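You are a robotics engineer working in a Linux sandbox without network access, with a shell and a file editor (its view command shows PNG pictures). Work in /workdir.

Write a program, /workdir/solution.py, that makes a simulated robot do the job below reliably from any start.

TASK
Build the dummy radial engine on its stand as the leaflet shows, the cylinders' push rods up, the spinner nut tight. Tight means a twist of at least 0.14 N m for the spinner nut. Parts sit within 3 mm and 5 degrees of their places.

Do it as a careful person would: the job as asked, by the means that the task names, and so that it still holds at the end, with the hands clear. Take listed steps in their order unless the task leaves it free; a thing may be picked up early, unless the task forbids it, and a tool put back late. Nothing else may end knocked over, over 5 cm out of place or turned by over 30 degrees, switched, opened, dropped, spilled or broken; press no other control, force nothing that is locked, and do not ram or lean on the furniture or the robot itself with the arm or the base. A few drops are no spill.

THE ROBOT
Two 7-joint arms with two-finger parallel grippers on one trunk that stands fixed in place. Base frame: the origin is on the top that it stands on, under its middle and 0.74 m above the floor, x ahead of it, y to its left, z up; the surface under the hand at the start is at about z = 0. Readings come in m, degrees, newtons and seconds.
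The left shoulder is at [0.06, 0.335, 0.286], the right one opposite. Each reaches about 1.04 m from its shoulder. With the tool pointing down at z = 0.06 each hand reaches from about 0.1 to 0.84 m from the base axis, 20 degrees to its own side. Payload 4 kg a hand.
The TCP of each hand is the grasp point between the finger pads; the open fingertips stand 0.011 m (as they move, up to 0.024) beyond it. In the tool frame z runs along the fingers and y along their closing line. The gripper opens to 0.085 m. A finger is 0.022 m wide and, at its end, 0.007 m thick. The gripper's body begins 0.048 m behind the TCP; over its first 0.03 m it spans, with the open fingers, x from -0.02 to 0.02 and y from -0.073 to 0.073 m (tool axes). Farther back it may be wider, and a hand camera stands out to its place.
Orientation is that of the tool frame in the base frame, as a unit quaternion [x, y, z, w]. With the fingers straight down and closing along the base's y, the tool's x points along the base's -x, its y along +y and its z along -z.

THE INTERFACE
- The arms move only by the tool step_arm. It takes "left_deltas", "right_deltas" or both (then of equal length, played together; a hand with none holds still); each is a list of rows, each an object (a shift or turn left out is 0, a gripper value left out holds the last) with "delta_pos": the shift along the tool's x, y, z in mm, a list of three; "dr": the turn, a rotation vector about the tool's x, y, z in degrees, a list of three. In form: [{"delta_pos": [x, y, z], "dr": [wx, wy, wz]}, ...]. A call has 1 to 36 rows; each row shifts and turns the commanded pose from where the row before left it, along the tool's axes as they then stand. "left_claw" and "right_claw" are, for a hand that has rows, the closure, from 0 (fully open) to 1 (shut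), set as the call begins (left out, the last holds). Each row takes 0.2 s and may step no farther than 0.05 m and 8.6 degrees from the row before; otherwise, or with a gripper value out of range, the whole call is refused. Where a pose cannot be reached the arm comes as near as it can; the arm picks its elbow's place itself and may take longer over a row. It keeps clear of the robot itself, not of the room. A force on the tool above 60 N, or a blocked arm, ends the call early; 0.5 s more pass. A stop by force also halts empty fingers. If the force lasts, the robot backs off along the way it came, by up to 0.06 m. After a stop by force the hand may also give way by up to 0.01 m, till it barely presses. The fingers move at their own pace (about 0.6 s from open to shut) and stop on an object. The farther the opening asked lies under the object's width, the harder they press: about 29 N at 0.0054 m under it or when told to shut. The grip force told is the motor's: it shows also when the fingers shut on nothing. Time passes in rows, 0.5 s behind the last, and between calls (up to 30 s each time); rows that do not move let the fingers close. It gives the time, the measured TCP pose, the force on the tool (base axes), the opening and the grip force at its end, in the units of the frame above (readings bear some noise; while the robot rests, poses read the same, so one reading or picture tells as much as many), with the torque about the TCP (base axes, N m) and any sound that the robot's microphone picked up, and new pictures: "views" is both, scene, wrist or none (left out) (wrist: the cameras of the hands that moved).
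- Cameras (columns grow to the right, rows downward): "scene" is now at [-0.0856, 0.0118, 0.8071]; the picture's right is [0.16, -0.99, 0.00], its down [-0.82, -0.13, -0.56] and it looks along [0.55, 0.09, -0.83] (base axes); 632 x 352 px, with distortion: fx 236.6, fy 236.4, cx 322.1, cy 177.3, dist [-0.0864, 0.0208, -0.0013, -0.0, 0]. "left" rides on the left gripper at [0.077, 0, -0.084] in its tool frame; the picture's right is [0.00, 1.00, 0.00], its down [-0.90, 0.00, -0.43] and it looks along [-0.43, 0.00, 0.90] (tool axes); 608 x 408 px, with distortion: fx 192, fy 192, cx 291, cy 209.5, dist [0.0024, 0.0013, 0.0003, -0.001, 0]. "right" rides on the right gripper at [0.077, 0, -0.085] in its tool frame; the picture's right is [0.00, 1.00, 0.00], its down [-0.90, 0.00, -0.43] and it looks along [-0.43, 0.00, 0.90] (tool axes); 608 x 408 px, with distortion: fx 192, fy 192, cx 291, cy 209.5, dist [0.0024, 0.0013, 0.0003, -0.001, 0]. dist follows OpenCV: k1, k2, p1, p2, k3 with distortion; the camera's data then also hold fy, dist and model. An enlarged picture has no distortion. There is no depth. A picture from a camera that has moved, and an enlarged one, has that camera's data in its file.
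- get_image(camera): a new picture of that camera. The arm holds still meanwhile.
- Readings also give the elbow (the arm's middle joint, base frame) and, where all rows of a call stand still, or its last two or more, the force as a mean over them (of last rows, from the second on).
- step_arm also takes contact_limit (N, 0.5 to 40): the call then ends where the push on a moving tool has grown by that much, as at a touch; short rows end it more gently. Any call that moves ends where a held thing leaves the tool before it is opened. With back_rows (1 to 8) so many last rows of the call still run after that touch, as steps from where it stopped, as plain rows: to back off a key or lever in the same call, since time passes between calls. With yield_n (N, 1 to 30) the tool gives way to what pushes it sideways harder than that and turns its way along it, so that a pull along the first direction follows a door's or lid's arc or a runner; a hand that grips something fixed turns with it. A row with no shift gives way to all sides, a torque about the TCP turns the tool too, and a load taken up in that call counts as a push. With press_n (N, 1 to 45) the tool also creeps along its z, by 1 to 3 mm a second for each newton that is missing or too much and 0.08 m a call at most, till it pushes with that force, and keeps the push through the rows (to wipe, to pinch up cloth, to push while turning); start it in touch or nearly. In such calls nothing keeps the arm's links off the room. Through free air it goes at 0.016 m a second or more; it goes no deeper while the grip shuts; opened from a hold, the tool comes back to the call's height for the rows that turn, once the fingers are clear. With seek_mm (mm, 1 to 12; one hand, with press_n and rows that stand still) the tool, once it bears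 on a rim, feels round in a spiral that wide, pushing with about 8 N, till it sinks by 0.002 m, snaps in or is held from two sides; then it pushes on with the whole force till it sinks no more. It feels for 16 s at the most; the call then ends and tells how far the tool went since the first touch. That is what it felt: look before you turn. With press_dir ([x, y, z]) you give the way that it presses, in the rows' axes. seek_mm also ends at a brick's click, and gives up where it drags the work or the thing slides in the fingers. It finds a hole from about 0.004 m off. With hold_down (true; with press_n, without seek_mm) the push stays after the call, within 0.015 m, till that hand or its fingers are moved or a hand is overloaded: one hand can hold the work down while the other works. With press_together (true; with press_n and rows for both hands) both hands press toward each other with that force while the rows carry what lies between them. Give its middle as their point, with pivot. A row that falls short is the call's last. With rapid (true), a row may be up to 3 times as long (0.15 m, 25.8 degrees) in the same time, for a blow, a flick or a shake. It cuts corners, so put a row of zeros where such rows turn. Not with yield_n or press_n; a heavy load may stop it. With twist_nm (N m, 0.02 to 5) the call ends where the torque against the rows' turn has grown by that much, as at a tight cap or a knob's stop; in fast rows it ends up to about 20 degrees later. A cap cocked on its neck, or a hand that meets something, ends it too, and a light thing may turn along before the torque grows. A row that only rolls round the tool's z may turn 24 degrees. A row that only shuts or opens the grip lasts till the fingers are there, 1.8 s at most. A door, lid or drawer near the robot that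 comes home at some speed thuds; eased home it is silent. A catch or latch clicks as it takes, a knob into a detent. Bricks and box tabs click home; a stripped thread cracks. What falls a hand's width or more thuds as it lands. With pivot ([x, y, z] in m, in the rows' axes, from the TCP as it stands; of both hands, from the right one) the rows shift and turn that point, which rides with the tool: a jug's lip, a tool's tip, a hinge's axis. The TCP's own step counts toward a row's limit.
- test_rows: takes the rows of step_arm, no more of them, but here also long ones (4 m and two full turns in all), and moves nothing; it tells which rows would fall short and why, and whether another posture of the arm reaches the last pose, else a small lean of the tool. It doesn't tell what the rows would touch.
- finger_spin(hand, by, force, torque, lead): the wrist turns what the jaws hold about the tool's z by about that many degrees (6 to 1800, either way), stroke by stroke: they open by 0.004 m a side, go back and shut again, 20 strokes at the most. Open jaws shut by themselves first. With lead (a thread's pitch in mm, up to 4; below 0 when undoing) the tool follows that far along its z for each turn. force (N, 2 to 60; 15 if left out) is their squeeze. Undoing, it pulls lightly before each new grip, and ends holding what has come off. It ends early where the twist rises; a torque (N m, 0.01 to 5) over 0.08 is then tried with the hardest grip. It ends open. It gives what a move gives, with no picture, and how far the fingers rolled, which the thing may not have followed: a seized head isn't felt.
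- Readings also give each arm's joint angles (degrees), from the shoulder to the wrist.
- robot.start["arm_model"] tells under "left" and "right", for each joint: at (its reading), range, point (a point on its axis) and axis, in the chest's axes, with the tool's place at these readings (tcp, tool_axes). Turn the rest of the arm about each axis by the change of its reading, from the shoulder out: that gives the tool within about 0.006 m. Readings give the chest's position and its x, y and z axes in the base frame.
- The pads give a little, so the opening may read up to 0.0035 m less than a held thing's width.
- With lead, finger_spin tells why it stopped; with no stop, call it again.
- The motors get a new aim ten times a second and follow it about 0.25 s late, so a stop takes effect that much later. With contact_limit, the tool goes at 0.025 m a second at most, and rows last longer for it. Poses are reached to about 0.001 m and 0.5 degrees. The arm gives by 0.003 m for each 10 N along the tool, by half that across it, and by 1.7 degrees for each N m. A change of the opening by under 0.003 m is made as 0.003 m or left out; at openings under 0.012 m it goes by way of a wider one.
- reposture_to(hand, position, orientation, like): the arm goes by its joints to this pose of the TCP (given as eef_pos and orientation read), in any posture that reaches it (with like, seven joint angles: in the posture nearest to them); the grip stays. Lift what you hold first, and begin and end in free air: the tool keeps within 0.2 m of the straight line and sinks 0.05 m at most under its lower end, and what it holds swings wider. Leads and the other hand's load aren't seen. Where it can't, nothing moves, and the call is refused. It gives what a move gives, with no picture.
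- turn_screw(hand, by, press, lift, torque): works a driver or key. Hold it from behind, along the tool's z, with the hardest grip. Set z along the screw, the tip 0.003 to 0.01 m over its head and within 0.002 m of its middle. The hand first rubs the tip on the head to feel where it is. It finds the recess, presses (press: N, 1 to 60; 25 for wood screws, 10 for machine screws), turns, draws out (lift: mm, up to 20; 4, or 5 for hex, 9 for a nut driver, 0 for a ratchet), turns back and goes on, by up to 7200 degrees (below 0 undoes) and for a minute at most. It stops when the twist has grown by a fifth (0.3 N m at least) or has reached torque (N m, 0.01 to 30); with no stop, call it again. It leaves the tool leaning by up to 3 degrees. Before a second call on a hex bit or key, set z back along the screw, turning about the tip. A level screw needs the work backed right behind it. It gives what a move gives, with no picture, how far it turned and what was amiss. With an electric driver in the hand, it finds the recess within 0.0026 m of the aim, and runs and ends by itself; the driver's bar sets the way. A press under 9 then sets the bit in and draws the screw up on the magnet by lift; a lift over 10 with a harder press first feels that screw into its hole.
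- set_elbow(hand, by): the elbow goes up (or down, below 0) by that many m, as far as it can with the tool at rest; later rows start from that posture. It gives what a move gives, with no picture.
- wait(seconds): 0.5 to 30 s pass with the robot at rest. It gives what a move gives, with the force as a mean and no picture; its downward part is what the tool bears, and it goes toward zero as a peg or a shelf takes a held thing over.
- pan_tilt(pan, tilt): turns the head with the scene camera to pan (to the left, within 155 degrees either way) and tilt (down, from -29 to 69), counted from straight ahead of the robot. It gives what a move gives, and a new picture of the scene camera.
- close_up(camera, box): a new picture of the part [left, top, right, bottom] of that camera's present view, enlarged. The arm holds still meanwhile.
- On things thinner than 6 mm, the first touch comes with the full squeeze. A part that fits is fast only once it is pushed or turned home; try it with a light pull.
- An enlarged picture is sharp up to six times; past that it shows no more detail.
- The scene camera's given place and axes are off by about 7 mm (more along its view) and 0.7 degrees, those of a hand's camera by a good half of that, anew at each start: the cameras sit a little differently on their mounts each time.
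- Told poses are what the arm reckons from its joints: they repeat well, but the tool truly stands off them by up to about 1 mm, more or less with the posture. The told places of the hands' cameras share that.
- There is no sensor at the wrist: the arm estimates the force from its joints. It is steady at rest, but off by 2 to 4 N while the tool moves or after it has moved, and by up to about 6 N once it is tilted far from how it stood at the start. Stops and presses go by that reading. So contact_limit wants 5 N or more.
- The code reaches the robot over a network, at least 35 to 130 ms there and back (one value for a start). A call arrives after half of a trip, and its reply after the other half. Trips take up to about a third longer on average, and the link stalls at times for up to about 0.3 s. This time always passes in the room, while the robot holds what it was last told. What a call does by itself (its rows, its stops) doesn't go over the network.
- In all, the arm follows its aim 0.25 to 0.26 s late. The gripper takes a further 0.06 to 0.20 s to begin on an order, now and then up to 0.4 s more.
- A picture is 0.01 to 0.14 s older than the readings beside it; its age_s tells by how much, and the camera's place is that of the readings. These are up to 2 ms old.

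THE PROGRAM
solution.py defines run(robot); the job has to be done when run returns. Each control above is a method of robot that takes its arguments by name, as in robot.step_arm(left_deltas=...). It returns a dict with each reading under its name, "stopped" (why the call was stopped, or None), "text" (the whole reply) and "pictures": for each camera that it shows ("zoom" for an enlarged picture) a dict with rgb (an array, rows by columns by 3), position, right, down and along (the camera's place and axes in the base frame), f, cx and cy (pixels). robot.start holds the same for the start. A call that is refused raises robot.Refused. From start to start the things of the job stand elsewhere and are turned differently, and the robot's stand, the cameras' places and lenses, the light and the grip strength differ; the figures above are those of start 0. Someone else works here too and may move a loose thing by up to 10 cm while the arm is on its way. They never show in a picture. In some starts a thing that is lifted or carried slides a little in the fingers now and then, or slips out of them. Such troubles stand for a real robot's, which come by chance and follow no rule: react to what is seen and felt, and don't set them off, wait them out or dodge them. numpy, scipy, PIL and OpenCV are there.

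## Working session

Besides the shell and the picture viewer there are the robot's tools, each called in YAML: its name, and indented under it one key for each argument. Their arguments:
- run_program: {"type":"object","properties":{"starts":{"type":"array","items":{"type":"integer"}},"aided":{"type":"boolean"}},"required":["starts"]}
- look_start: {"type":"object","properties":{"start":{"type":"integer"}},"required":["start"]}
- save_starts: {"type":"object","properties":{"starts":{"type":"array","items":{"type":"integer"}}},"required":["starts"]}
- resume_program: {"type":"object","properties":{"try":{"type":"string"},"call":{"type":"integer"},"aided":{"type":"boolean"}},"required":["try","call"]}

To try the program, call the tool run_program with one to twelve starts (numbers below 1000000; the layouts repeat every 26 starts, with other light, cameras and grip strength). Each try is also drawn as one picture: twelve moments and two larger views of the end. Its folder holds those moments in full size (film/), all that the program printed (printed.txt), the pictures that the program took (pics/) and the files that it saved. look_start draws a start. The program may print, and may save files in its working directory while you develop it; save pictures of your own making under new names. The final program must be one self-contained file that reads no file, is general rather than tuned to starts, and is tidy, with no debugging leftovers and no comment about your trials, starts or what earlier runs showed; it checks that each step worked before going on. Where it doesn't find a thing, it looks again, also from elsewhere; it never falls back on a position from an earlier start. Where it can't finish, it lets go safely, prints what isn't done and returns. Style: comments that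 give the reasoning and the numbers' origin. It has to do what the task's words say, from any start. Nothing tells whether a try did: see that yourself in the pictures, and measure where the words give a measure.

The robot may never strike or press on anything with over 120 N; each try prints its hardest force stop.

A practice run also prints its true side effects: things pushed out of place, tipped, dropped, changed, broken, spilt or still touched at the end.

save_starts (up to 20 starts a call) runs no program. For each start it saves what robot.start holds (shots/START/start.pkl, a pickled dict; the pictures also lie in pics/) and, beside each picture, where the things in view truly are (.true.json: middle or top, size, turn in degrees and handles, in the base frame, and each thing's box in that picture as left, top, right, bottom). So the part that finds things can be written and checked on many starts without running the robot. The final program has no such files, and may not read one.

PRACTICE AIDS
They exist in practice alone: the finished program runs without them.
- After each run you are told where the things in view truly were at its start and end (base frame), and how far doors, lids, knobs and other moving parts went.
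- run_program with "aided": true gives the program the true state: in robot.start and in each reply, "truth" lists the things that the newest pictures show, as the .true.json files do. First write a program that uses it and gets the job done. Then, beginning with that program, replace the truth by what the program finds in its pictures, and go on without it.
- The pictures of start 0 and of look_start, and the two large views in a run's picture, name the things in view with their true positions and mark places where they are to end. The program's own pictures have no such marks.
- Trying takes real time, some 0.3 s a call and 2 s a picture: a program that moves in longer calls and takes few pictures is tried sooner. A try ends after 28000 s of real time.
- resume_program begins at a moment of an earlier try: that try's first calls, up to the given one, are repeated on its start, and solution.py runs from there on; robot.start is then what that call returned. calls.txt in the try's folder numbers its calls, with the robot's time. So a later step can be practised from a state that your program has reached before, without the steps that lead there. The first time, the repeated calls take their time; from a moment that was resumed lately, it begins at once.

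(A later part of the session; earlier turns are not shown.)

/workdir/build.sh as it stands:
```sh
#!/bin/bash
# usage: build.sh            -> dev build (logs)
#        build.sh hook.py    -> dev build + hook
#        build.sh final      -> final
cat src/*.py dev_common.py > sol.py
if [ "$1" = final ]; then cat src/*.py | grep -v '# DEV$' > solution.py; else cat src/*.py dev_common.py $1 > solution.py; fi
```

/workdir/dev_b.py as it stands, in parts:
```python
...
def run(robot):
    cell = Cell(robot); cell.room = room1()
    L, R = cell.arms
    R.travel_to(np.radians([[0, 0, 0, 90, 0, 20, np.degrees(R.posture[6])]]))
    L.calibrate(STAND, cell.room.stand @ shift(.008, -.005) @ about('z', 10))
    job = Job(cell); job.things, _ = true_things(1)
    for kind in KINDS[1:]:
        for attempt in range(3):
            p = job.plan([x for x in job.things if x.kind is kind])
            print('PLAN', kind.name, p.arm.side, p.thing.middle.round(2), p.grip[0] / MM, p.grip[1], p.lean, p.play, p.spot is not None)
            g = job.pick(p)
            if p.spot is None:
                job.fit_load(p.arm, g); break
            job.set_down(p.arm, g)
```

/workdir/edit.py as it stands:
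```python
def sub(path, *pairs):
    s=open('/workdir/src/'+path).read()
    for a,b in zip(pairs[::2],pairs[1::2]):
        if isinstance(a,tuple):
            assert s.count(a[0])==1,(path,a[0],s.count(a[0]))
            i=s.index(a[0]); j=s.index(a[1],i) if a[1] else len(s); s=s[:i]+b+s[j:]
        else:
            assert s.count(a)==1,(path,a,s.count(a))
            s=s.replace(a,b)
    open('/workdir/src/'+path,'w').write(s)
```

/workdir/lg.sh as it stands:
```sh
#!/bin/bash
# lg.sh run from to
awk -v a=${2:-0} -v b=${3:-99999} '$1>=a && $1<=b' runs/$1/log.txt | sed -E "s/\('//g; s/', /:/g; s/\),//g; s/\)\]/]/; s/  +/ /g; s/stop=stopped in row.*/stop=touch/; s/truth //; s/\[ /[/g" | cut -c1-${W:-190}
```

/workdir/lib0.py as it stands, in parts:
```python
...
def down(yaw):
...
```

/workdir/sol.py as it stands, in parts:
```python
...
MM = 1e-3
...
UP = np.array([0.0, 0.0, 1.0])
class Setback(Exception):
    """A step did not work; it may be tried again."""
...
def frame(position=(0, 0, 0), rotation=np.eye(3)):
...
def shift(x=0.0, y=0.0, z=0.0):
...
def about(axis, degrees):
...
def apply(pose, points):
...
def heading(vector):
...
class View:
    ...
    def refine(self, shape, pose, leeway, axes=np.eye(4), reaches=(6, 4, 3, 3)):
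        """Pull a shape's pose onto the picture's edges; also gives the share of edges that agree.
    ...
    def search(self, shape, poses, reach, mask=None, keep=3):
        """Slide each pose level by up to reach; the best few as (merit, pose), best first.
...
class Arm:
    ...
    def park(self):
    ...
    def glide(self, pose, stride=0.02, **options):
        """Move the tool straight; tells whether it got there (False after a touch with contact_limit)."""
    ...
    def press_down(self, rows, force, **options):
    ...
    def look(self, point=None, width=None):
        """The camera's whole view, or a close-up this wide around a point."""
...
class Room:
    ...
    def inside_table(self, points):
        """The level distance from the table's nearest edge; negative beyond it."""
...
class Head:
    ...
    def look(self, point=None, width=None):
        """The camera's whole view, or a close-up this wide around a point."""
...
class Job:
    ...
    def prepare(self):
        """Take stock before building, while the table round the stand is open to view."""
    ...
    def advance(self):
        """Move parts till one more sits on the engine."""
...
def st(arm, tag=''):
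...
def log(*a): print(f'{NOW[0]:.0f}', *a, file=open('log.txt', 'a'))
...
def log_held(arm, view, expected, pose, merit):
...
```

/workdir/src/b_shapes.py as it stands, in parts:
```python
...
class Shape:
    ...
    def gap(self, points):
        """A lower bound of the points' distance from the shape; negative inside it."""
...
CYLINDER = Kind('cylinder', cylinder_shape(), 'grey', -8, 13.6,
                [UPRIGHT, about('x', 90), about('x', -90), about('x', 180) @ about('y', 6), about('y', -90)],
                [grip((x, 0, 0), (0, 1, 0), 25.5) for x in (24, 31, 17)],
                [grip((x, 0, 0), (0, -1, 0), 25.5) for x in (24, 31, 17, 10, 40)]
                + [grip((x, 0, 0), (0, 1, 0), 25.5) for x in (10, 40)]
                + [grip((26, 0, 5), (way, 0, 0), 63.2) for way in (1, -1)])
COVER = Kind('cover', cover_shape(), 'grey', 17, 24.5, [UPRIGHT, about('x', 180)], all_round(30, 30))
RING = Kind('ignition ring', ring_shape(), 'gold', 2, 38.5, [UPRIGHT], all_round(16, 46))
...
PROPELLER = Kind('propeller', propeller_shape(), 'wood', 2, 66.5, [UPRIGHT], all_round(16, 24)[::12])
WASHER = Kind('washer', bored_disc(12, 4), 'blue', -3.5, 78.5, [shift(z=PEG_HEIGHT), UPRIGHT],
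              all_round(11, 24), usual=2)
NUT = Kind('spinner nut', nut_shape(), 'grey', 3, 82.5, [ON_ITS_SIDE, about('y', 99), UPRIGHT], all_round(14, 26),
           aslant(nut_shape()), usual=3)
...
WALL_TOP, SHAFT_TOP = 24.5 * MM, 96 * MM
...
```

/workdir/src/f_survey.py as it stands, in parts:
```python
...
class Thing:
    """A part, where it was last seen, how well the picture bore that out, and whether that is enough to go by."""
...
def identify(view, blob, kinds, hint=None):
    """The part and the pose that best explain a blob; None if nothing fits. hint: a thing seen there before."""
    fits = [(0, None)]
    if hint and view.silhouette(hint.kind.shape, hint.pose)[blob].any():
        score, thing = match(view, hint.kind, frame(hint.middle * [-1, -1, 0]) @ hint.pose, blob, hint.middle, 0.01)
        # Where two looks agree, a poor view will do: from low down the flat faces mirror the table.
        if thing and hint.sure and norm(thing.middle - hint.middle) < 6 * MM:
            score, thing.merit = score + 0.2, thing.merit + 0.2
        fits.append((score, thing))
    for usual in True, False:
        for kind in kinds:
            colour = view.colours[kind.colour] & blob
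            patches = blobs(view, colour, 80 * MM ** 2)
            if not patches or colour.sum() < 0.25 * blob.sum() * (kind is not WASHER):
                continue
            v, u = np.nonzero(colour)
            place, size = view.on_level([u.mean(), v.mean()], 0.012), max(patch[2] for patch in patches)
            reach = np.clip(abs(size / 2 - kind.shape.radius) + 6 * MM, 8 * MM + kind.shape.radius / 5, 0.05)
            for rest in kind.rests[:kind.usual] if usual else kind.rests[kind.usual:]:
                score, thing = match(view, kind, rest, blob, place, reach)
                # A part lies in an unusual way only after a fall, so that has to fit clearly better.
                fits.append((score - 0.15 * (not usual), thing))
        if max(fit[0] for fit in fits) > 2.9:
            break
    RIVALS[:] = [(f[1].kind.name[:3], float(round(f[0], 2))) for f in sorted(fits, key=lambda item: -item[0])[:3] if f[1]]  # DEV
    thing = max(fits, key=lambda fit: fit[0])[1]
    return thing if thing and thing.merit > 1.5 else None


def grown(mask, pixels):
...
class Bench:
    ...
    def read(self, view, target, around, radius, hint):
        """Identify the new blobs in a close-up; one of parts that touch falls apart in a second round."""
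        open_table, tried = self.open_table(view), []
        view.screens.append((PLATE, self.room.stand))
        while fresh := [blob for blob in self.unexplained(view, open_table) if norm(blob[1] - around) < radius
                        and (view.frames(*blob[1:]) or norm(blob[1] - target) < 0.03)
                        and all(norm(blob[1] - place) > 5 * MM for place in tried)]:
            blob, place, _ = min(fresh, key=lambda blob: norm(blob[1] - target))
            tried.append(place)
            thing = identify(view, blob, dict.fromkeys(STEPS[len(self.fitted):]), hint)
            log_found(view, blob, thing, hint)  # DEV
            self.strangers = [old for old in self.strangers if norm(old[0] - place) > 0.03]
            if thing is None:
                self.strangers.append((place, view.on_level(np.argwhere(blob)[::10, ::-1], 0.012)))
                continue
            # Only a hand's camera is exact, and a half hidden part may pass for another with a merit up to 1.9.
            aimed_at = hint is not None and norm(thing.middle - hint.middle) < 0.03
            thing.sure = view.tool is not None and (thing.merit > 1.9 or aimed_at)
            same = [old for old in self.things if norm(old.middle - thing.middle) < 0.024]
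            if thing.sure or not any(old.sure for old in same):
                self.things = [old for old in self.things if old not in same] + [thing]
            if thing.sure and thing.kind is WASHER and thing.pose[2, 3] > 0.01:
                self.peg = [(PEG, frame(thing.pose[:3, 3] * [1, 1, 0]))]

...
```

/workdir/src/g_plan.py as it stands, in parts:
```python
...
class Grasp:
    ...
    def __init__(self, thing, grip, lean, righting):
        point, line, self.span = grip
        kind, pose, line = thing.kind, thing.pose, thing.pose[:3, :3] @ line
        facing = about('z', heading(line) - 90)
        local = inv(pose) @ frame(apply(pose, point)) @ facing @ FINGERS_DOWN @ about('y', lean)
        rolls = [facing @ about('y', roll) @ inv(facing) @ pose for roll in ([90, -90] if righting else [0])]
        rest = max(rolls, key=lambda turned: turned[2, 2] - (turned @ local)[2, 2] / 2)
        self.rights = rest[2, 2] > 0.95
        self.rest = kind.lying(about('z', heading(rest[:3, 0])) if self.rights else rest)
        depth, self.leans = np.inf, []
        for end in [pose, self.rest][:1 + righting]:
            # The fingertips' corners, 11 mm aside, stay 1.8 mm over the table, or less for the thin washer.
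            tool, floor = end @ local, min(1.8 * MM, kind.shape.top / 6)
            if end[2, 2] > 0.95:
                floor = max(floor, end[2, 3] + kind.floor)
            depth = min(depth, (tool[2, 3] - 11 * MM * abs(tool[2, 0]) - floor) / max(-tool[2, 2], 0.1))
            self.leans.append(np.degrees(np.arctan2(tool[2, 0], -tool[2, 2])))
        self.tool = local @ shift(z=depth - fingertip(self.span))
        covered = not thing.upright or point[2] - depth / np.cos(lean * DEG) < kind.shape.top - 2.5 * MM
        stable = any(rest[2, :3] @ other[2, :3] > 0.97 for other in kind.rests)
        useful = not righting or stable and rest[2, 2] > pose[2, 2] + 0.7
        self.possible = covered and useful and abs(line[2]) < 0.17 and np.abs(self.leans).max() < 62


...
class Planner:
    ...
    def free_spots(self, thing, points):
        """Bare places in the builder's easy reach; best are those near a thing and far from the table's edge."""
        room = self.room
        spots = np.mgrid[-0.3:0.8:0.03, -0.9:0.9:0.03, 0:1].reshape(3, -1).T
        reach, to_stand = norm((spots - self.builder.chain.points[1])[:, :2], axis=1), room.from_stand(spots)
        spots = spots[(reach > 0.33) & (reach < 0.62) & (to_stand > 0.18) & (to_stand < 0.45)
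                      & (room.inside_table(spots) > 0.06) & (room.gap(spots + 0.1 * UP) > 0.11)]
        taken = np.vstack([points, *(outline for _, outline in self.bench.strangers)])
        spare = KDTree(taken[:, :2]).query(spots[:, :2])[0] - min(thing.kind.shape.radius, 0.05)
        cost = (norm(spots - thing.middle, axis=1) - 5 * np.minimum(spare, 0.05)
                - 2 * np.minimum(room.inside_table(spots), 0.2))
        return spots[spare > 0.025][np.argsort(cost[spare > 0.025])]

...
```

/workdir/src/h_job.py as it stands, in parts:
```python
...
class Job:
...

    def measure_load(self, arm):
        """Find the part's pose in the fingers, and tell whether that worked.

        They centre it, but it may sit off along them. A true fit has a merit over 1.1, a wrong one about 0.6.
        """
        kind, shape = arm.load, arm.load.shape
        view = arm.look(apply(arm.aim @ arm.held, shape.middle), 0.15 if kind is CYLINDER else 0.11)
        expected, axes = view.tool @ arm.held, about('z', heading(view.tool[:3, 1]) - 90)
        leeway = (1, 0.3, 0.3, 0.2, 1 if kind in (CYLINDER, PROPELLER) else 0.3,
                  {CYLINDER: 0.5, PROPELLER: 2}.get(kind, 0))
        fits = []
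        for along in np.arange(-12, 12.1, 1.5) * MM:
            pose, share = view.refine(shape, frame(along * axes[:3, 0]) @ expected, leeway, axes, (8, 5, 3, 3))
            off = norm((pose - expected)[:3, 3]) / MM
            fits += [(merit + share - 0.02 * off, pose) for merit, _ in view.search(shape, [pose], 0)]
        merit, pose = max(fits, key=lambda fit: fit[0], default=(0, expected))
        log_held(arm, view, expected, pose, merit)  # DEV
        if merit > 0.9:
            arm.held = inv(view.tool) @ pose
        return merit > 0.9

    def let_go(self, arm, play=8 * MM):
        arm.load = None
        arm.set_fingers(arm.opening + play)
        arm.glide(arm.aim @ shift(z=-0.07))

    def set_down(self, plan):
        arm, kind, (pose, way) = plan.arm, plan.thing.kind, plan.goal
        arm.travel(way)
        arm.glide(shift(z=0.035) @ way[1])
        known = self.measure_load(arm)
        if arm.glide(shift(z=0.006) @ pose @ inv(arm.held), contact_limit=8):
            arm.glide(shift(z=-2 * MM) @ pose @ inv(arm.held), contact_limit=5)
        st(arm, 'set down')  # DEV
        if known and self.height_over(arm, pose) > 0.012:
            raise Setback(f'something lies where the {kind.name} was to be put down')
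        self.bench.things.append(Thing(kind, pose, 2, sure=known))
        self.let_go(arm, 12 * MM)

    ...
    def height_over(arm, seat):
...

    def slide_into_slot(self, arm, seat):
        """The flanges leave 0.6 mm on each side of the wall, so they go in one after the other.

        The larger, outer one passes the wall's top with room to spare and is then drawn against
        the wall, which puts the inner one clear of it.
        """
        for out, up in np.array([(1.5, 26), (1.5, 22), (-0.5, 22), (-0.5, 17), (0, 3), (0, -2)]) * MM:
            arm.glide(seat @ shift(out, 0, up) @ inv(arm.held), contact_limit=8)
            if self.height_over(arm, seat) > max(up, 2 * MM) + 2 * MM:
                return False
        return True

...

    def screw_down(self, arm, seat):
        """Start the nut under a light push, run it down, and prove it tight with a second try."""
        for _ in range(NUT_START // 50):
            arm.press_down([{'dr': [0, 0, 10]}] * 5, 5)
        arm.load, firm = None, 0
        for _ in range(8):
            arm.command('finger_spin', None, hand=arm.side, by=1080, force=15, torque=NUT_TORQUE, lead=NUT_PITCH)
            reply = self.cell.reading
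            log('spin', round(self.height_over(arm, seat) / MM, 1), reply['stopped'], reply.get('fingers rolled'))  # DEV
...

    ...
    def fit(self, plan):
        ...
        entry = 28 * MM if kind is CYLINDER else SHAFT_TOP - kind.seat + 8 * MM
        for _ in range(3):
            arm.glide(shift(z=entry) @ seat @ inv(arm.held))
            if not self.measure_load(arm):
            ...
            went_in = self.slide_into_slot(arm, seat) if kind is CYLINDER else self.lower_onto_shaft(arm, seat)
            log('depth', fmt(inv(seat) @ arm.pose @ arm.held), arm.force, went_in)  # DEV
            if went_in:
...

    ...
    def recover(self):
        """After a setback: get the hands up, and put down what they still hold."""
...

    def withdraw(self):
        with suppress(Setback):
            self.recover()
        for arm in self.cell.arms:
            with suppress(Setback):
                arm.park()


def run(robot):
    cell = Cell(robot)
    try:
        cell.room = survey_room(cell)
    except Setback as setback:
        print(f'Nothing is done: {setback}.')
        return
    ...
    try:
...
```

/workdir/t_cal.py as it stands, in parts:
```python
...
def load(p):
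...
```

```bash
cd /workdir && python - <<'EOF'
from edit import sub
sub('h_job.py',
('    def measure_load(self, arm):', '    def let_go('), '''    def measure_load(self, arm):
        """Find the part's pose in the fingers, and tell whether that worked.

        They centre it, but it may have been taken off its middle or have slid down. One picture
        hardly tells the two apart, so the smaller and the downward shifts are preferred. A true
        fit has a merit over 1.1, a wrong one about 0.6.
        """
        kind, shape = arm.load, arm.load.shape
        view = arm.look(apply(arm.aim @ arm.held, shape.middle), 0.15 if kind is CYLINDER else 0.11)
        expected, axes = view.tool @ arm.held, about('z', heading(view.tool[:3, 1]) - 90)
        leeway = (0.7, 0.3, 0.5, 0.2, 1 if kind in (CYLINDER, PROPELLER) else 0.3,
                  {CYLINDER: 0.5, PROPELLER: 2}.get(kind, 0))
        fits = []
        for step in [(x, 0, 0) for x in np.arange(-12, 12.1, 1.5)] + [(0, 0, -z) for z in np.arange(1.5, 10, 1.5)]:
            pose, share = view.refine(shape, frame(apply(axes, step) * MM) @ expected, leeway, axes, (8, 5, 3, 3))
            doubt = np.abs(apply(inv(axes), (pose - expected)[:3, 3])) / MM @ (0.025, 0, 0.015)
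            fits += [(merit + share - doubt, pose) for merit, _ in view.search(shape, [pose], 0)]
        merit, pose = max(fits, key=lambda fit: fit[0], default=(0, expected))
        log_held(arm, view, expected, pose, merit)  # DEV
        if merit > 0.85:
            arm.held = inv(view.tool) @ pose
        return merit > 0.85

''',
('    def slide_into_slot(self, arm, seat):', '    def screw_down('), '''    def feel_for_wall(self, arm, seat, out):
        """Correct a cylinder's place in the fingers by two touches: its inner flange on the wall's
        top, and then its outer flange, which reaches 3 mm lower, against the wall's face."""
        on_top = WALL_TOP + 9.7 * MM - CYLINDER.seat
        arm.glide(seat @ shift(out, 0, on_top + 8 * MM) @ inv(arm.held))
        if not arm.glide(seat @ shift(out, 0, on_top - 6 * MM) @ inv(arm.held), stride=1.5 * MM, contact_limit=5):
            arm.held = inv(arm.pose) @ shift(z=on_top - self.height_over(arm, seat)) @ arm.pose @ arm.held
        st(arm, 'feel top')  # DEV
        arm.glide(seat @ shift(out, 0, on_top + 1.2 * MM) @ inv(arm.held))
        if not arm.glide(seat @ shift(-8 * MM, 0, on_top + 1.2 * MM) @ inv(arm.held), stride=1.5 * MM, contact_limit=5):
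            miss = -0.6 * MM - (inv(seat) @ arm.pose @ arm.held)[0, 3]
            log('feel', miss / MM)  # DEV
            arm.held = inv(arm.pose) @ frame(miss * seat[:3, 0]) @ arm.pose @ arm.held
        st(arm, 'feel face')  # DEV

    def slide_into_slot(self, arm, seat, attempt):
        """The flanges leave 0.6 mm on each side of the wall, so they go in one after the other.

        The larger, outer one passes the wall's top with room to spare and is then drawn against
        the wall, which puts the inner one clear of it. Later attempts go by feel.
        """
        if attempt:
            self.feel_for_wall(arm, seat, (4.5 * MM, 1.5 * MM)[attempt - 1])
        for out, up in np.array([(2, 26), (2, 22), (-0.8, 22), (-0.8, 17), (0, 3), (0, -2)][2 * bool(attempt):]) * MM:
            arm.glide(seat @ shift(out, 0, up) @ inv(arm.held), contact_limit=8)
            if self.height_over(arm, seat) > max(up, 2 * MM) + 2 * MM:
                return False
        return True

    def lower_onto_shaft(self, arm, seat):
        """The shaft's tip guides a hole that is within 1 mm. Where the part catches, on the tip or
        on the shoulder under the thread, the hand feels for the way."""
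        kind = arm.load
        on_tip = SHAFT_TOP - kind.seat
        # The height to aim at and the one that counts as home. The fingertips reach below the thin washer,
        # so it is let go a little above its seat. The nut comes to rest on the thread, 5 mm under the tip.
        end, home = {WASHER: (5 * MM, 10 * MM), NUT: (on_tip - 8 * MM, on_tip - 2.5 * MM)}.get(kind, (-2 * MM, 3 * MM))
        entry = (COVER.shape.top + COVER.seat - RING.seat) if kind is RING else on_tip      # the ring meets the cover's boss
        arm.glide(shift(z=on_tip + 4 * MM) @ seat @ inv(arm.held))
        for _ in range(4):
            arm.glide(shift(z=end - self.height_over(arm, seat)) @ arm.aim, contact_limit=6 if kind is NUT else 8)
            if self.height_over(arm, seat) < home:
                return True
            log('caught', round(self.height_over(arm, seat) / MM, 1))  # DEV
            arm.press_down([{'delta_pos': [0, 0, 0]}] * 3, 9, seek_mm=4)
            if self.height_over(arm, seat) > entry - 2.5 * MM:
                break
        return False

''',
("        for _ in range(3):\n            arm.glide(shift(z=entry)", "            log('depth'"), '''        for attempt in range(3):
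            arm.glide(shift(z=entry) @ seat @ inv(arm.held))
            if not self.measure_load(arm):
                raise Setback(f'the {kind.name} sits askew in the fingers')
            went_in = self.slide_into_slot(arm, seat, attempt) if kind is CYLINDER else self.lower_onto_shaft(arm, seat)
''',
"        self.bench.things.append(Thing(kind, pose, 2, sure=known))", "        self.bench.things.append(Thing(kind, pose, 2, sure=known and plan.grasp.rights))     # on its side it may roll",
('    def withdraw(self):', 'def run('), '''    def withdraw(self):
        """Leave the hands empty and clear. What cannot be put on a free spot goes back where it was taken."""
        with suppress(Setback):
            self.recover()
        for arm in self.cell.arms:
            with suppress(Setback):
                if arm.load:
                    plan = arm.plan
                    plan.goal = plan.thing.pose, [plan.way[-1], plan.way[1], plan.way[0]]
                    self.set_down(plan)
                arm.park()


''')
sub('f_survey.py',
"score, thing.merit = score + 0.2, thing.merit + 0.2", "score, thing.merit = score + 0.35, thing.merit + 0.2",
("            # Only a hand's camera is exact", "            same = "), '''            # Only a hand's camera is exact. A part may pass for another with a merit up to 1.9, or 2.2 if half hidden.
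            aimed_at = hint is not None and norm(thing.middle - hint.middle) < 0.03
            half_hidden = (grown(blob, 0) & ~open_table).any()
            thing.sure = view.tool is not None and (thing.merit > (2.2 if half_hidden else 1.9) or aimed_at)
''')
sub('g_plan.py',
("        rolls = [facing @", "        self.rights ="), '''        rolls = [facing @ about('y', roll) @ inv(facing) @ pose for roll in ([90, -90] if righting else [0, 9, -9])]
        if righting:
            rest = max(rolls, key=lambda turned: turned[2, 2] - (turned @ local)[2, 2] / 2)
        else:                   # a nut on its side is laid on its dome; else it would tip there and roll
            rest = min(rolls, key=lambda turned: turned[2, 2]) if kind is NUT and -0.1 < pose[2, 2] < 0.1 else pose
''',
"        for end in [pose, self.rest][:1 + righting]:", "        for end in pose, self.rest:",
"                - 2 * np.minimum(room.inside_table(spots), 0.2))", "                - 2 * np.minimum(room.inside_table(spots), 0.2) - 4 * np.minimum(room.gap(spots + 0.1 * UP), 0.17))",
"best are those near a thing and far from the table's edge.", "best are those near a thing, with room all round.")
EOF
sed -n 1,45p src/g_plan.py
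```

```text
# ---------------------------------------------------------------- choosing how to hold a part

class Grasp:
    """The tool's pose on a part, with the closing line level and the fingers leaning about it.

    For righting, the part is turned a quarter about the closing line before it is set down; the
    fingers then lean the other way. rest is the turn in which it is set down.
    """

    def __init__(self, thing, grip, lean, righting):
        point, line, self.span = grip
        kind, pose, line = thing.kind, thing.pose, thing.pose[:3, :3] @ line
        facing = about('z', heading(line) - 90)
        local = inv(pose) @ frame(apply(pose, point)) @ facing @ FINGERS_DOWN @ about('y', lean)
        rolls = [facing @ about('y', roll) @ inv(facing) @ pose for roll in ([90, -90] if righting else [0, 9, -9])]
        if righting:
            rest = max(rolls, key=lambda turned: turned[2, 2] - (turned @ local)[2, 2] / 2)
        else:                   # a nut on its side is laid on its dome; else it would tip there and roll
            rest = min(rolls, key=lambda turned: turned[2, 2]) if kind is NUT and -0.1 < pose[2, 2] < 0.1 else pose
        self.rights = rest[2, 2] > 0.95
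        self.rest = kind.lying(about('z', heading(rest[:3, 0])) if self.rights else rest)
        depth, self.leans = np.inf, []
        for end in pose, self.rest:
            # The fingertips' corners, 11 mm aside, stay 1.8 mm over the table, or less for the thin washer.
            tool, floor = end @ local, min(1.8 * MM, kind.shape.top / 6)
            if end[2, 2] > 0.95:
                floor = max(floor, end[2, 3] + kind.floor)
            depth = min(depth, (tool[2, 3] - 11 * MM * abs(tool[2, 0]) - floor) / max(-tool[2, 2], 0.1))
            self.leans.append(np.degrees(np.arctan2(tool[2, 0], -tool[2, 2])))
        self.tool = local @ shift(z=depth - fingertip(self.span))
        covered = not thing.upright or point[2] - depth / np.cos(lean * DEG) < kind.shape.top - 2.5 * MM
        stable = any(rest[2, :3] @ other[2, :3] > 0.97 for other in kind.rests)
        useful = not righting or stable and rest[2, 2] > pose[2, 2] + 0.7
        self.possible = covered and useful and abs(line[2]) < 0.17 and np.abs(self.leans).max() < 62


@cache
def hand_at(opening):
    return hand_shape(opening)


def clearance(tool, opening, points):
    """The least distance between the hand and some points, up to 20 mm."""
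    local = apply(inv(tool), points)
```

```bash
cd /workdir && python - <<'EOF'
from edit import sub
sub('g_plan.py', "        for end in pose, self.rest:", "        for end in [pose] if thing.upright else [pose, self.rest]:")
EOF
cat > tmp/h.py <<'EOF'
_slide = Job.slide_into_slot
def slide(self, arm, seat, attempt):
    n = len(self.bench.fitted)
    if attempt == 0:
        arm.held = inv(arm.aim) @ frame(seat[:3, 0] * (3, -3, 0)[n] * MM + UP * (2, -2, 0)[n] * MM) @ arm.aim @ arm.held
        attempt = 1
    return _slide(self, arm, seat, attempt)
Job.slide_into_slot = slide
def build(self):
    self.prepare()
    for _ in range(3): self.advance()
Job.build = build
EOF
./build.sh tmp/h.py
```

```text
(no output)
```

run_program:
  starts: [7,41]
  aided: true

```text
start 7: the program ran to its end; ended at 294 s after 164 calls; force stops 0; side effects: none; picture: runs/027_start7/film.png
truly, at the start (base frame, m): finned cylinder middle [0.601, 0.268, 0.015], turned 140.0 degrees; finned cylinder middle [0.693, 0.344, 0.015], turned 40.0 degrees; finned cylinder middle [0.701, 0.029, 0.015], turned -37.0 degrees; finned cylinder middle [0.685, 0.147, 0.015], turned 152.0 degrees; finned cylinder middle [0.532, 0.172, 0.015], turned -148.0 degrees; finned cylinder middle [0.446, 0.27, 0.015], turned -34.0 degrees; finned cylinder middle [0.61, 0.107, 0.015], turned 75.0 degrees; crankcase cover middle [-0.051, 0.2, 0.015], turned -3.0 degrees; ignition ring middle [0.07, 0.238, 0.005], turned -150.0 degrees; drive hub middle [0.213, 0.245, 0.006], turned -143.0 degrees; wooden propeller middle [0.291, 0.169, 0.006], turned -96.0 degrees; propeller washer middle [0.273, 0.346, 0.016], turned 159.0 degrees; spinner nut middle [0.352, 0.363,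 0.013], turned 141.0 degrees; leaflet middle [0.404, -0.097, 0.133], turned 176.0 degrees
truly, at the end (base frame, m): finned cylinder middle [0.375, 0.209, 0.059], turned 116.0 degrees; finned cylinder middle [0.693, 0.344, 0.015], turned 40.0 degrees; finned cylinder middle [0.701, 0.029, 0.015], turned -37.0 degrees; finned cylinder middle [0.343, 0.17, 0.059], turned 167.0 degrees; finned cylinder middle [0.6, 0.2, 0.015], turned -144.0 degrees; finned cylinder middle [0.479, 0.329, 0.015], turned -34.0 degrees; finned cylinder middle [0.426, 0.209, 0.059], turned 64.0 degrees; crankcase cover middle [-0.051, 0.2, 0.015], turned -3.0 degrees; ignition ring middle [0.07, 0.238, 0.005], turned -150.0 degrees; drive hub middle [0.213, 0.245, 0.006], turned -143.0 degrees; wooden propeller middle [0.291, 0.169, 0.006], turned -96.0 degrees; propeller washer middle [0.273, 0.346, 0.016], turned 159.0 degrees; spinner nut middle [0.352, 0.363, 0.013], turned 141.0 degrees
Setback: the fingers missed the cylinder.
The engine is built and its nut is tight.

start 41: the program ran to its end; ended at 224 s after 127 calls; force stops 0; side effects: none; picture: runs/027_start41/film.png
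truly, at the start (base frame, m): finned cylinder middle [0.597, 0.201, 0.015], turned -112.0 degrees; finned cylinder middle [0.64, 0.13, 0.015], turned 11.0 degrees; finned cylinder middle [0.46, 0.395, 0.015], turned 161.0 degrees; finned cylinder middle [0.616, 0.414, 0.015], turned -156.0 degrees; finned cylinder middle [0.814, 0.287, 0.015], turned 68.0 degrees; finned cylinder middle [0.742, 0.212, 0.015], turned -120.0 degrees; finned cylinder middle [0.658, 0.321, 0.015], turned -91.0 degrees; crankcase cover middle [0.131, 0.14, 0.015], turned 32.0 degrees; ignition ring middle [0.265, 0.074, 0.005], turned -60.0 degrees; drive hub middle [0.285, 0.263, 0.006], turned -87.0 degrees; wooden propeller middle [0.494, 0.305, 0.006], turned 1.0 degrees; propeller washer middle [0.327, 0.338, 0.016], turned -144.0 degrees; spinner nut middle [0.183, 0.392, 0.013], turned 92.0 degrees; leaflet middle [0.548, -0.025, 0.133], turned -179.0 degrees; washer peg middle [0.327, 0.338, 0.011], turned -144.0 degrees
truly, at the end (base frame, m): finned cylinder middle [0.597, 0.201, 0.015], turned -112.0 degrees; finned cylinder middle [0.507, 0.22, 0.059], turned 14.0 degrees; finned cylinder middle [0.46, 0.395, 0.015], turned 161.0 degrees; finned cylinder middle [0.616, 0.414, 0.015], turned -156.0 degrees; finned cylinder middle [0.814, 0.287, 0.015], turned 68.0 degrees; finned cylinder middle [0.405, 0.171, 0.059], turned -141.0 degrees; finned cylinder middle [0.45, 0.149, 0.059], turned -90.0 degrees; crankcase cover middle [0.131, 0.14, 0.015], turned 32.0 degrees; ignition ring middle [0.265, 0.074, 0.005], turned -60.0 degrees; drive hub middle [0.285, 0.263, 0.006], turned -87.0 degrees; wooden propeller middle [0.516, 0.353, 0.006], turned 0.0 degrees; propeller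 washer middle [0.327, 0.338, 0.016], turned -144.0 degrees; spinner nut middle [0.183, 0.392, 0.013], turned 92.0 degrees
The engine is built and its nut is tight.
```

```bash
cd /workdir && for r in 027_start7 027_start41; do echo == $r; W=170 ./lg.sh $r | grep -vE "survey|glide m|found [0-9]+ (cover|ign|was|spi|dri)" | tail -n +9; done
```

```text
== 027_start7
56 found 10 cylinder yaw 140 up 1.00 m 2.23 [0.601 0.267 0.015] [cyl:3.13 spi:1.85 cov:1.8] finned c d=[0.4 -1. 0.4] yaw 140.0 tilt 0
56 found 11 cylinder yaw -38 up 1.00 m 2.23 [0.701 0.028 0.015] [cyl:3.13 spi:2.35 spi:2.21] finned c d=[0.4 -1.5 0.4] yaw -37.0 tilt 0
56 found 12 cylinder yaw 40 up 1.00 m 2.24 [0.694 0.343 0.015] [cyl:3.14 spi:2.31 spi:2.2] finned c d=[1.1 -0.9 0.4] yaw 40.0 tilt 0
56 found 13 None [0.967 0.006 0.012] [] finned c d=[266.4 -22.7 -3. ] yaw -37.0 tilt 0
69 found 15 propeller yaw 84 up 1.00 m 2.31 [0.291 0.169 0.006] [pro:3.21 pro:3.2 cyl:1.56] wooden p d=[-0.2 0.4 0. ] yaw -96.0 tilt 0
77 head 0.62 [-16.3 7.2 0. ]
95 PLAN cylinder left [0.532 0.171 0.015] span 26 leans [0.] open 42 cost 4 
114 found 22 cylinder yaw -147 up 1.00 m 2.50 [0.532 0.172 0.015] [cyl:3.55 cyl:3.15 spi:2.0] finned c d=[0.2 0.1 0.4] yaw -148.0 tilt 0
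120 shut z=29.1 off=[[0.24 -0.31 -0.33] [-0.06 0.22 0.01]] F=[0.6 1.8 -0.1] w=0.0 stop=None
120 PRINT Setback: the fingers missed the cylinder.
129 gone spinner nut [0.353 0.362 0.013]
129 found 24 cylinder yaw -148 up 1.00 m 1.74 [0.6 0.2 0.015] [cyl:2.64 cyl:2.54 cyl:2.42] finned c d=[-0.4 0.4 0.4] yaw -144.0 tilt 0
129 PLAN cylinder left [0.447 0.27 0.015] span 63 leans [-0.] open 79 cost 86 fetch 
138 found 27 cylinder yaw -34 up 1.00 m 2.45 [0.446 0.27 0.015] [cyl:3.5 cyl:2.89 spi:1.77] finned c d=[0.4 0. 0.4] yaw -34.0 tilt 0
144 shut z=23.2 off=[[0.2 -0.16 -0.16] [0.15 -0.05 0.11]] F=[-0.3 1.4 0.3] w=63.2 stop=None
149 held 28 cylinder 1.42 [[-0.39 -0.12 0.25] [0.02 0.03 -0.07]] w=63.2 finned c d=[0.7 0.2 -0.2] yaw -34.0 tilt 0
152 set down z=23.1 off=[[0. 0. 0.] [0. 0. 0.]] F=[-0.8 1.6 -0.8] w=63.2 stop=touch
159 gone spinner nut [0.353 0.363 0.013]
159 found 30 cylinder yaw -141 up 1.00 m 1.80 [0.599 0.202 0.015] [cyl:2.7 cyl:2.64 cyl:2.35] finned c d=[-1. 1.6 0.4] yaw -144.0 tilt 0
159 PLAN cylinder left [0.686 0.146 0.015] span 26 leans [0.] open 42 cost 6 
172 found 33 cylinder yaw 153 up 1.00 m 2.50 [0.685 0.147 0.015] [cyl:3.55 cyl:3.12 spi:2.07] finned c d=[-0.1 -0.3 0.4] yaw 152.0 tilt 0
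179 shut z=28.6 off=[[0.41 -0.15 0.17] [-0.2 0.17 0.21]] F=[0.2 1.4 -1.1] w=25.6 stop=None
186 held 34 cylinder 1.43 [[-0.45 0.07 -0.41] [0. -0.1 -0.07]] w=25.6 finned c d=[-0.2 -0.2 0.1] yaw 167.0 tilt 1
190 feel top z=85.9 off=[[-1.02 -0.09 -1.01] [0.22 -0.24 0.14]] F=[2.3 0.6 0.9] w=25.6 stop=None
193 feel -3.63633412525563
193 feel face z=91.8 off=[[0. 0. 0.] [-0. 0. -0.]] F=[-0.1 0.2 -2. ] w=25.6 stop=touch
197 depth [[-0.96 -0.09 2.25] [-0.25 0.3 0.33]] [0.3 1.3 0.2] True
199 FITTED 35 cylinder 0.85 [[0.01 0.29 0.4 ] [0.31 -0.47 -0.03]] finned c d=[0.1 -0. 0.3] yaw 167.0 tilt 0
201 PLAN cylinder left [0.601 0.267 0.015] span 26 leans [-0.] open 42 cost 1 
210 found 37 cylinder yaw 140 up 1.00 m 2.43 [0.6 0.268 0.015] [cyl:3.48 cyl:3.18 spi:2.23] finned c d=[-0.7 -0.1 0.4] yaw 140.0 tilt 0
216 shut z=28.9 off=[[-0.04 -0.19 -0.13] [-0.11 0.04 -0.19]] F=[0.3 1.2 -0.4] w=25.6 stop=None
222 held 38 cylinder 1.42 [[-0.19 0.02 -0.07] [0. 0.22 0.03]] w=25.6 finned c d=[0.2 0.4 0.4] yaw 115.0 tilt 1
226 feel top z=93.7 off=[[0. 0. -0.] [-0. 0. -0.]] F=[0.2 0.4 0.5] w=25.6 stop=touch
229 feel 2.2528636791746894
229 feel face z=94.9 off=[[0. -0. 0.] [-0. -0. -0.]] F=[-0.6 1.6 -0.9] w=25.6 stop=touch
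233 depth [[-0.16 0.26 -0.5 ] [0.1 -0.16 -0.02]] [-0.3 1.3 4.4] True
235 FITTED 39 cylinder 0.8 [[0.42 0.54 -0.09] [0.42 -0.34 -0.58]] finned c d=[-0.1 0.6 0.3] yaw 116.0 tilt 0
237 PLAN cylinder left [0.611 0.106 0.015] span 26 leans [-0.] open 42 cost 1 
260 found 41 cylinder yaw 74 up 1.00 m 2.47 [0.61 0.107 0.015] [cyl:3.52 cyl:3.01 spi:2.04] finned c d=[0.3 -0.2 0.4] yaw 75.0 tilt 0
266 shut z=28.9 off=[[-0.09 -0.18 -0.13] [-0.02 -0.16 -0.06]] F=[0. 0.3 0.1] w=25.6 stop=None
272 held 42 cylinder 1.4 [[0.26 0.01 0.13] [-0.01 0.28 -0.04]] w=25.6 finned c d=[0.3 0.4 -0.3] yaw 64.0 tilt 0
276 feel top z=93.7 off=[[0. -0. 0.] [-0. 0. 0.]] F=[0. 1.9 -0.3] w=25.6 stop=touch
279 feel 0.1561734915481275
279 feel face z=95.6 off=[[0. -0. 0.] [0. 0. 0.]] F=[0.8 1.7 -0.1] w=25.6 stop=touch
283 depth [[-0.12 0.16 -0.33] [-0.24 -0. -0.24]] [0.1 1.1 0.6] True
285 FITTED 43 cylinder 0.81 [[0.03 -0.28 0.05] [-0.44 -0.25 0.12]] finned c d=[-0.3 0.5 0.3] yaw 64.0 tilt 0
287 PRINT The engine is built and its nut is tight.
== 027_start41
55 found 9 cylinder yaw 11 up 1.00 m 2.09 [0.638 0.131 0.015] [cyl:2.99 spi:2.2 spi:2.05] finned c d=[-1.7 0.9 0.4] yaw 11.0 tilt 0
55 found 11 cylinder yaw -120 up 1.00 m 2.16 [0.74 0.213 0.015] [cyl:3.06 cov:1.9 spi:1.88] finned c d=[-2. 1.1 0.4] yaw -120.0 tilt 0
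55 found 12 cylinder yaw 68 up 1.00 m 2.09 [0.812 0.288 0.015] [cyl:2.99 spi:1.9 cov:1.88] finned c d=[-2.3 0.8 0.4] yaw 68.0 tilt 0
55 found 14 None [1.013 0.064 0.012] [] finned c d=[199.1 -223. -3. ] yaw 68.0 tilt 0
67 found 16 propeller yaw 1 up 1.00 m 2.25 [0.494 0.306 0.006] [pro:3.15 pro:3.14] wooden p d=[-0.1 0.7 -0. ] yaw 1.0 tilt 0
71 found 18 cylinder yaw -156 up 1.00 m 2.12 [0.615 0.414 0.015] [cyl:3.02 cyl:2.63 spi:1.98] finned c d=[-1. 0.1 0.4] yaw -156.0 tilt 0
71 found 19 None [0.468 0.289 0.012] [spi:1.47 cyl:1.45 spi:1.08] wooden p d=[-26.1 -15.7 6. ] yaw 1.0 tilt 0
83 head 0.62 [-1.8 5.3 0. ]
91 found 24 None [0.425 0.287 0.012] [spi:1.62 spi:1.58 spi:1.56] wooden p d=[-68.6 -18.1 6. ] yaw 1.0 tilt 0
91 PLAN propeller left [0.494 0.306 0.006] DRAG [0.023 0.05 ]
107 found 26 propeller yaw -180 up 1.00 m 2.23 [0.494 0.305 0.006] [pro:3.21 pro:2.82 cyl:1.53] wooden p d=[0. 0.4 -0. ] yaw 1.0 tilt 0
113 press z=36.3 off=[[-0.2 0.34 -2.6 ] [0. 0. 0.23]] F=[-0.9 1. 6.9] w=0.0 stop=None
116 dragged z=36.3 off=[[-1.41 0.51 -2.6 ] [0. 0. 0.23]] F=[1. -1.9 6.4] w=0.0 stop=None
118 found 28 propeller yaw -179 up 1.00 m 1.98 [0.516 0.353 0.006] [pro:2.88 pro:2.87 cyl:1.55] wooden p d=[-0.5 0.2 0. ] yaw 0.0 tilt 0
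118 PLAN cylinder left [0.638 0.131 0.015] span 26 leans [-0.] open 42 cost 2 
126 found 30 cylinder yaw 11 up 1.00 m 2.52 [0.64 0.13 0.015] [cyl:3.57 cyl:3.21 spi:2.05] finned c d=[-0.5 -0.3 0.4] yaw 11.0 tilt 0
131 shut z=28.8 off=[[-0.15 -0.2 -0.05] [0.12 -0.1 -0.04]] F=[-0.8 -0.3 -3. ] w=25.5 stop=None
136 held 31 cylinder 1.43 [[-0.12 -0.28 -0.33] [0.01 -0.12 0.37]] w=25.5 finned c d=[0.5 -0.4 0.2] yaw 13.0 tilt 1
140 feel top z=92.9 off=[[0. 0. 0.] [0. -0. 0.]] F=[1.5 -0.6 -2.2] w=25.5 stop=touch
142 feel -2.9487808495501575
142 feel face z=95.5 off=[[0. 0. 0.] [-0. 0. 0.]] F=[2.5 0.2 -0.3] w=25.5 stop=touch
146 depth [[0.11 -0. 0.13] [0.27 0.32 0.15]] [-0.5 -0.4 6.3] True
149 FITTED 32 cylinder 0.86 [[0.24 0.07 0.38] [0.47 0.07 0.02]] finned c d=[-0.6 0.3 0.3] yaw 14.0 tilt 0
150 PLAN cylinder left [0.656 0.322 0.015] span 26 leans [0.] open 42 cost 3 
158 found 34 cylinder yaw -91 up 1.00 m 2.50 [0.657 0.321 0.015] [cyl:3.55 cyl:3.19 spi:2.01] finned c d=[-0.7 0.1 0.4] yaw -91.0 tilt 0
164 shut z=29.2 off=[[0.17 -0.09 -0.45] [-0. -0.16 0.05]] F=[0.4 -1.9 -0.5] w=25.5 stop=None
170 held 35 cylinder 1.37 [[0.91 -0.09 0. ] [0.02 0.34 0.07]] w=25.5 finned c d=[-0.2 -0.4 0.8] yaw -90.0 tilt 0
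174 feel top z=94.1 off=[[0. 0. 0.] [-0. -0. 0.]] F=[0.6 2.4 0.1] w=25.5 stop=touch
177 feel 2.2749822316741226
177 feel face z=95.6 off=[[0. -0. -0.] [0. 0. 0.]] F=[1.3 -0.3 -1.2] w=25.5 stop=touch
181 depth [[-0.19 0.17 0.07] [-0.3 0.31 -0.25]] [0.8 -0.5 -0.7] True
184 FITTED 36 cylinder 0.79 [[0.22 0.17 0.23] [0.43 -0.04 -0.45]] finned c d=[-0.4 -0.4 0.3] yaw -90.0 tilt 0
185 PLAN cylinder left [0.74 0.213 0.015] span 26 leans [0.] open 42 cost 1 
190 found 38 cylinder yaw -119 up 1.00 m 2.50 [0.742 0.212 0.015] [cyl:3.55 cyl:3.19 spi:2.14] finned c d=[0.3 -0. 0.4] yaw -120.0 tilt 0
196 shut z=28.9 off=[[0.28 0.21 -0.15] [-0.1 -0.06 -0.01]] F=[2.8 1.3 -2.3] w=25.8 stop=None
204 held 39 cylinder 1.42 [[0.14 -0.21 -0.04] [0.01 0.01 0.3 ]] w=25.5 finned c d=[0.1 -0.6 0.2] yaw -141.0 tilt 0
207 feel top z=94.0 off=[[0. 0. 0.] [0. -0. 0.]] F=[0.3 0.6 -0.2] w=25.5 stop=touch
210 feel 0.15938480824199258
210 feel face z=94.8 off=[[0. 0. 0.] [0. -0. -0.]] F=[-1.1 -0.6 -1.5] w=25.5 stop=touch
214 depth [[-0.42 0.41 -0.16] [-0.24 0.32 0.1 ]] [0.8 -1.5 -0.5] True
216 FITTED 40 cylinder 0.79 [[-0.28 0.14 0.22] [0.21 -0.47 -0.08]] finned c d=[-1.3 -0.5 0.3] yaw -141.0 tilt 0
218 PRINT The engine is built and its nut is tight.
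```

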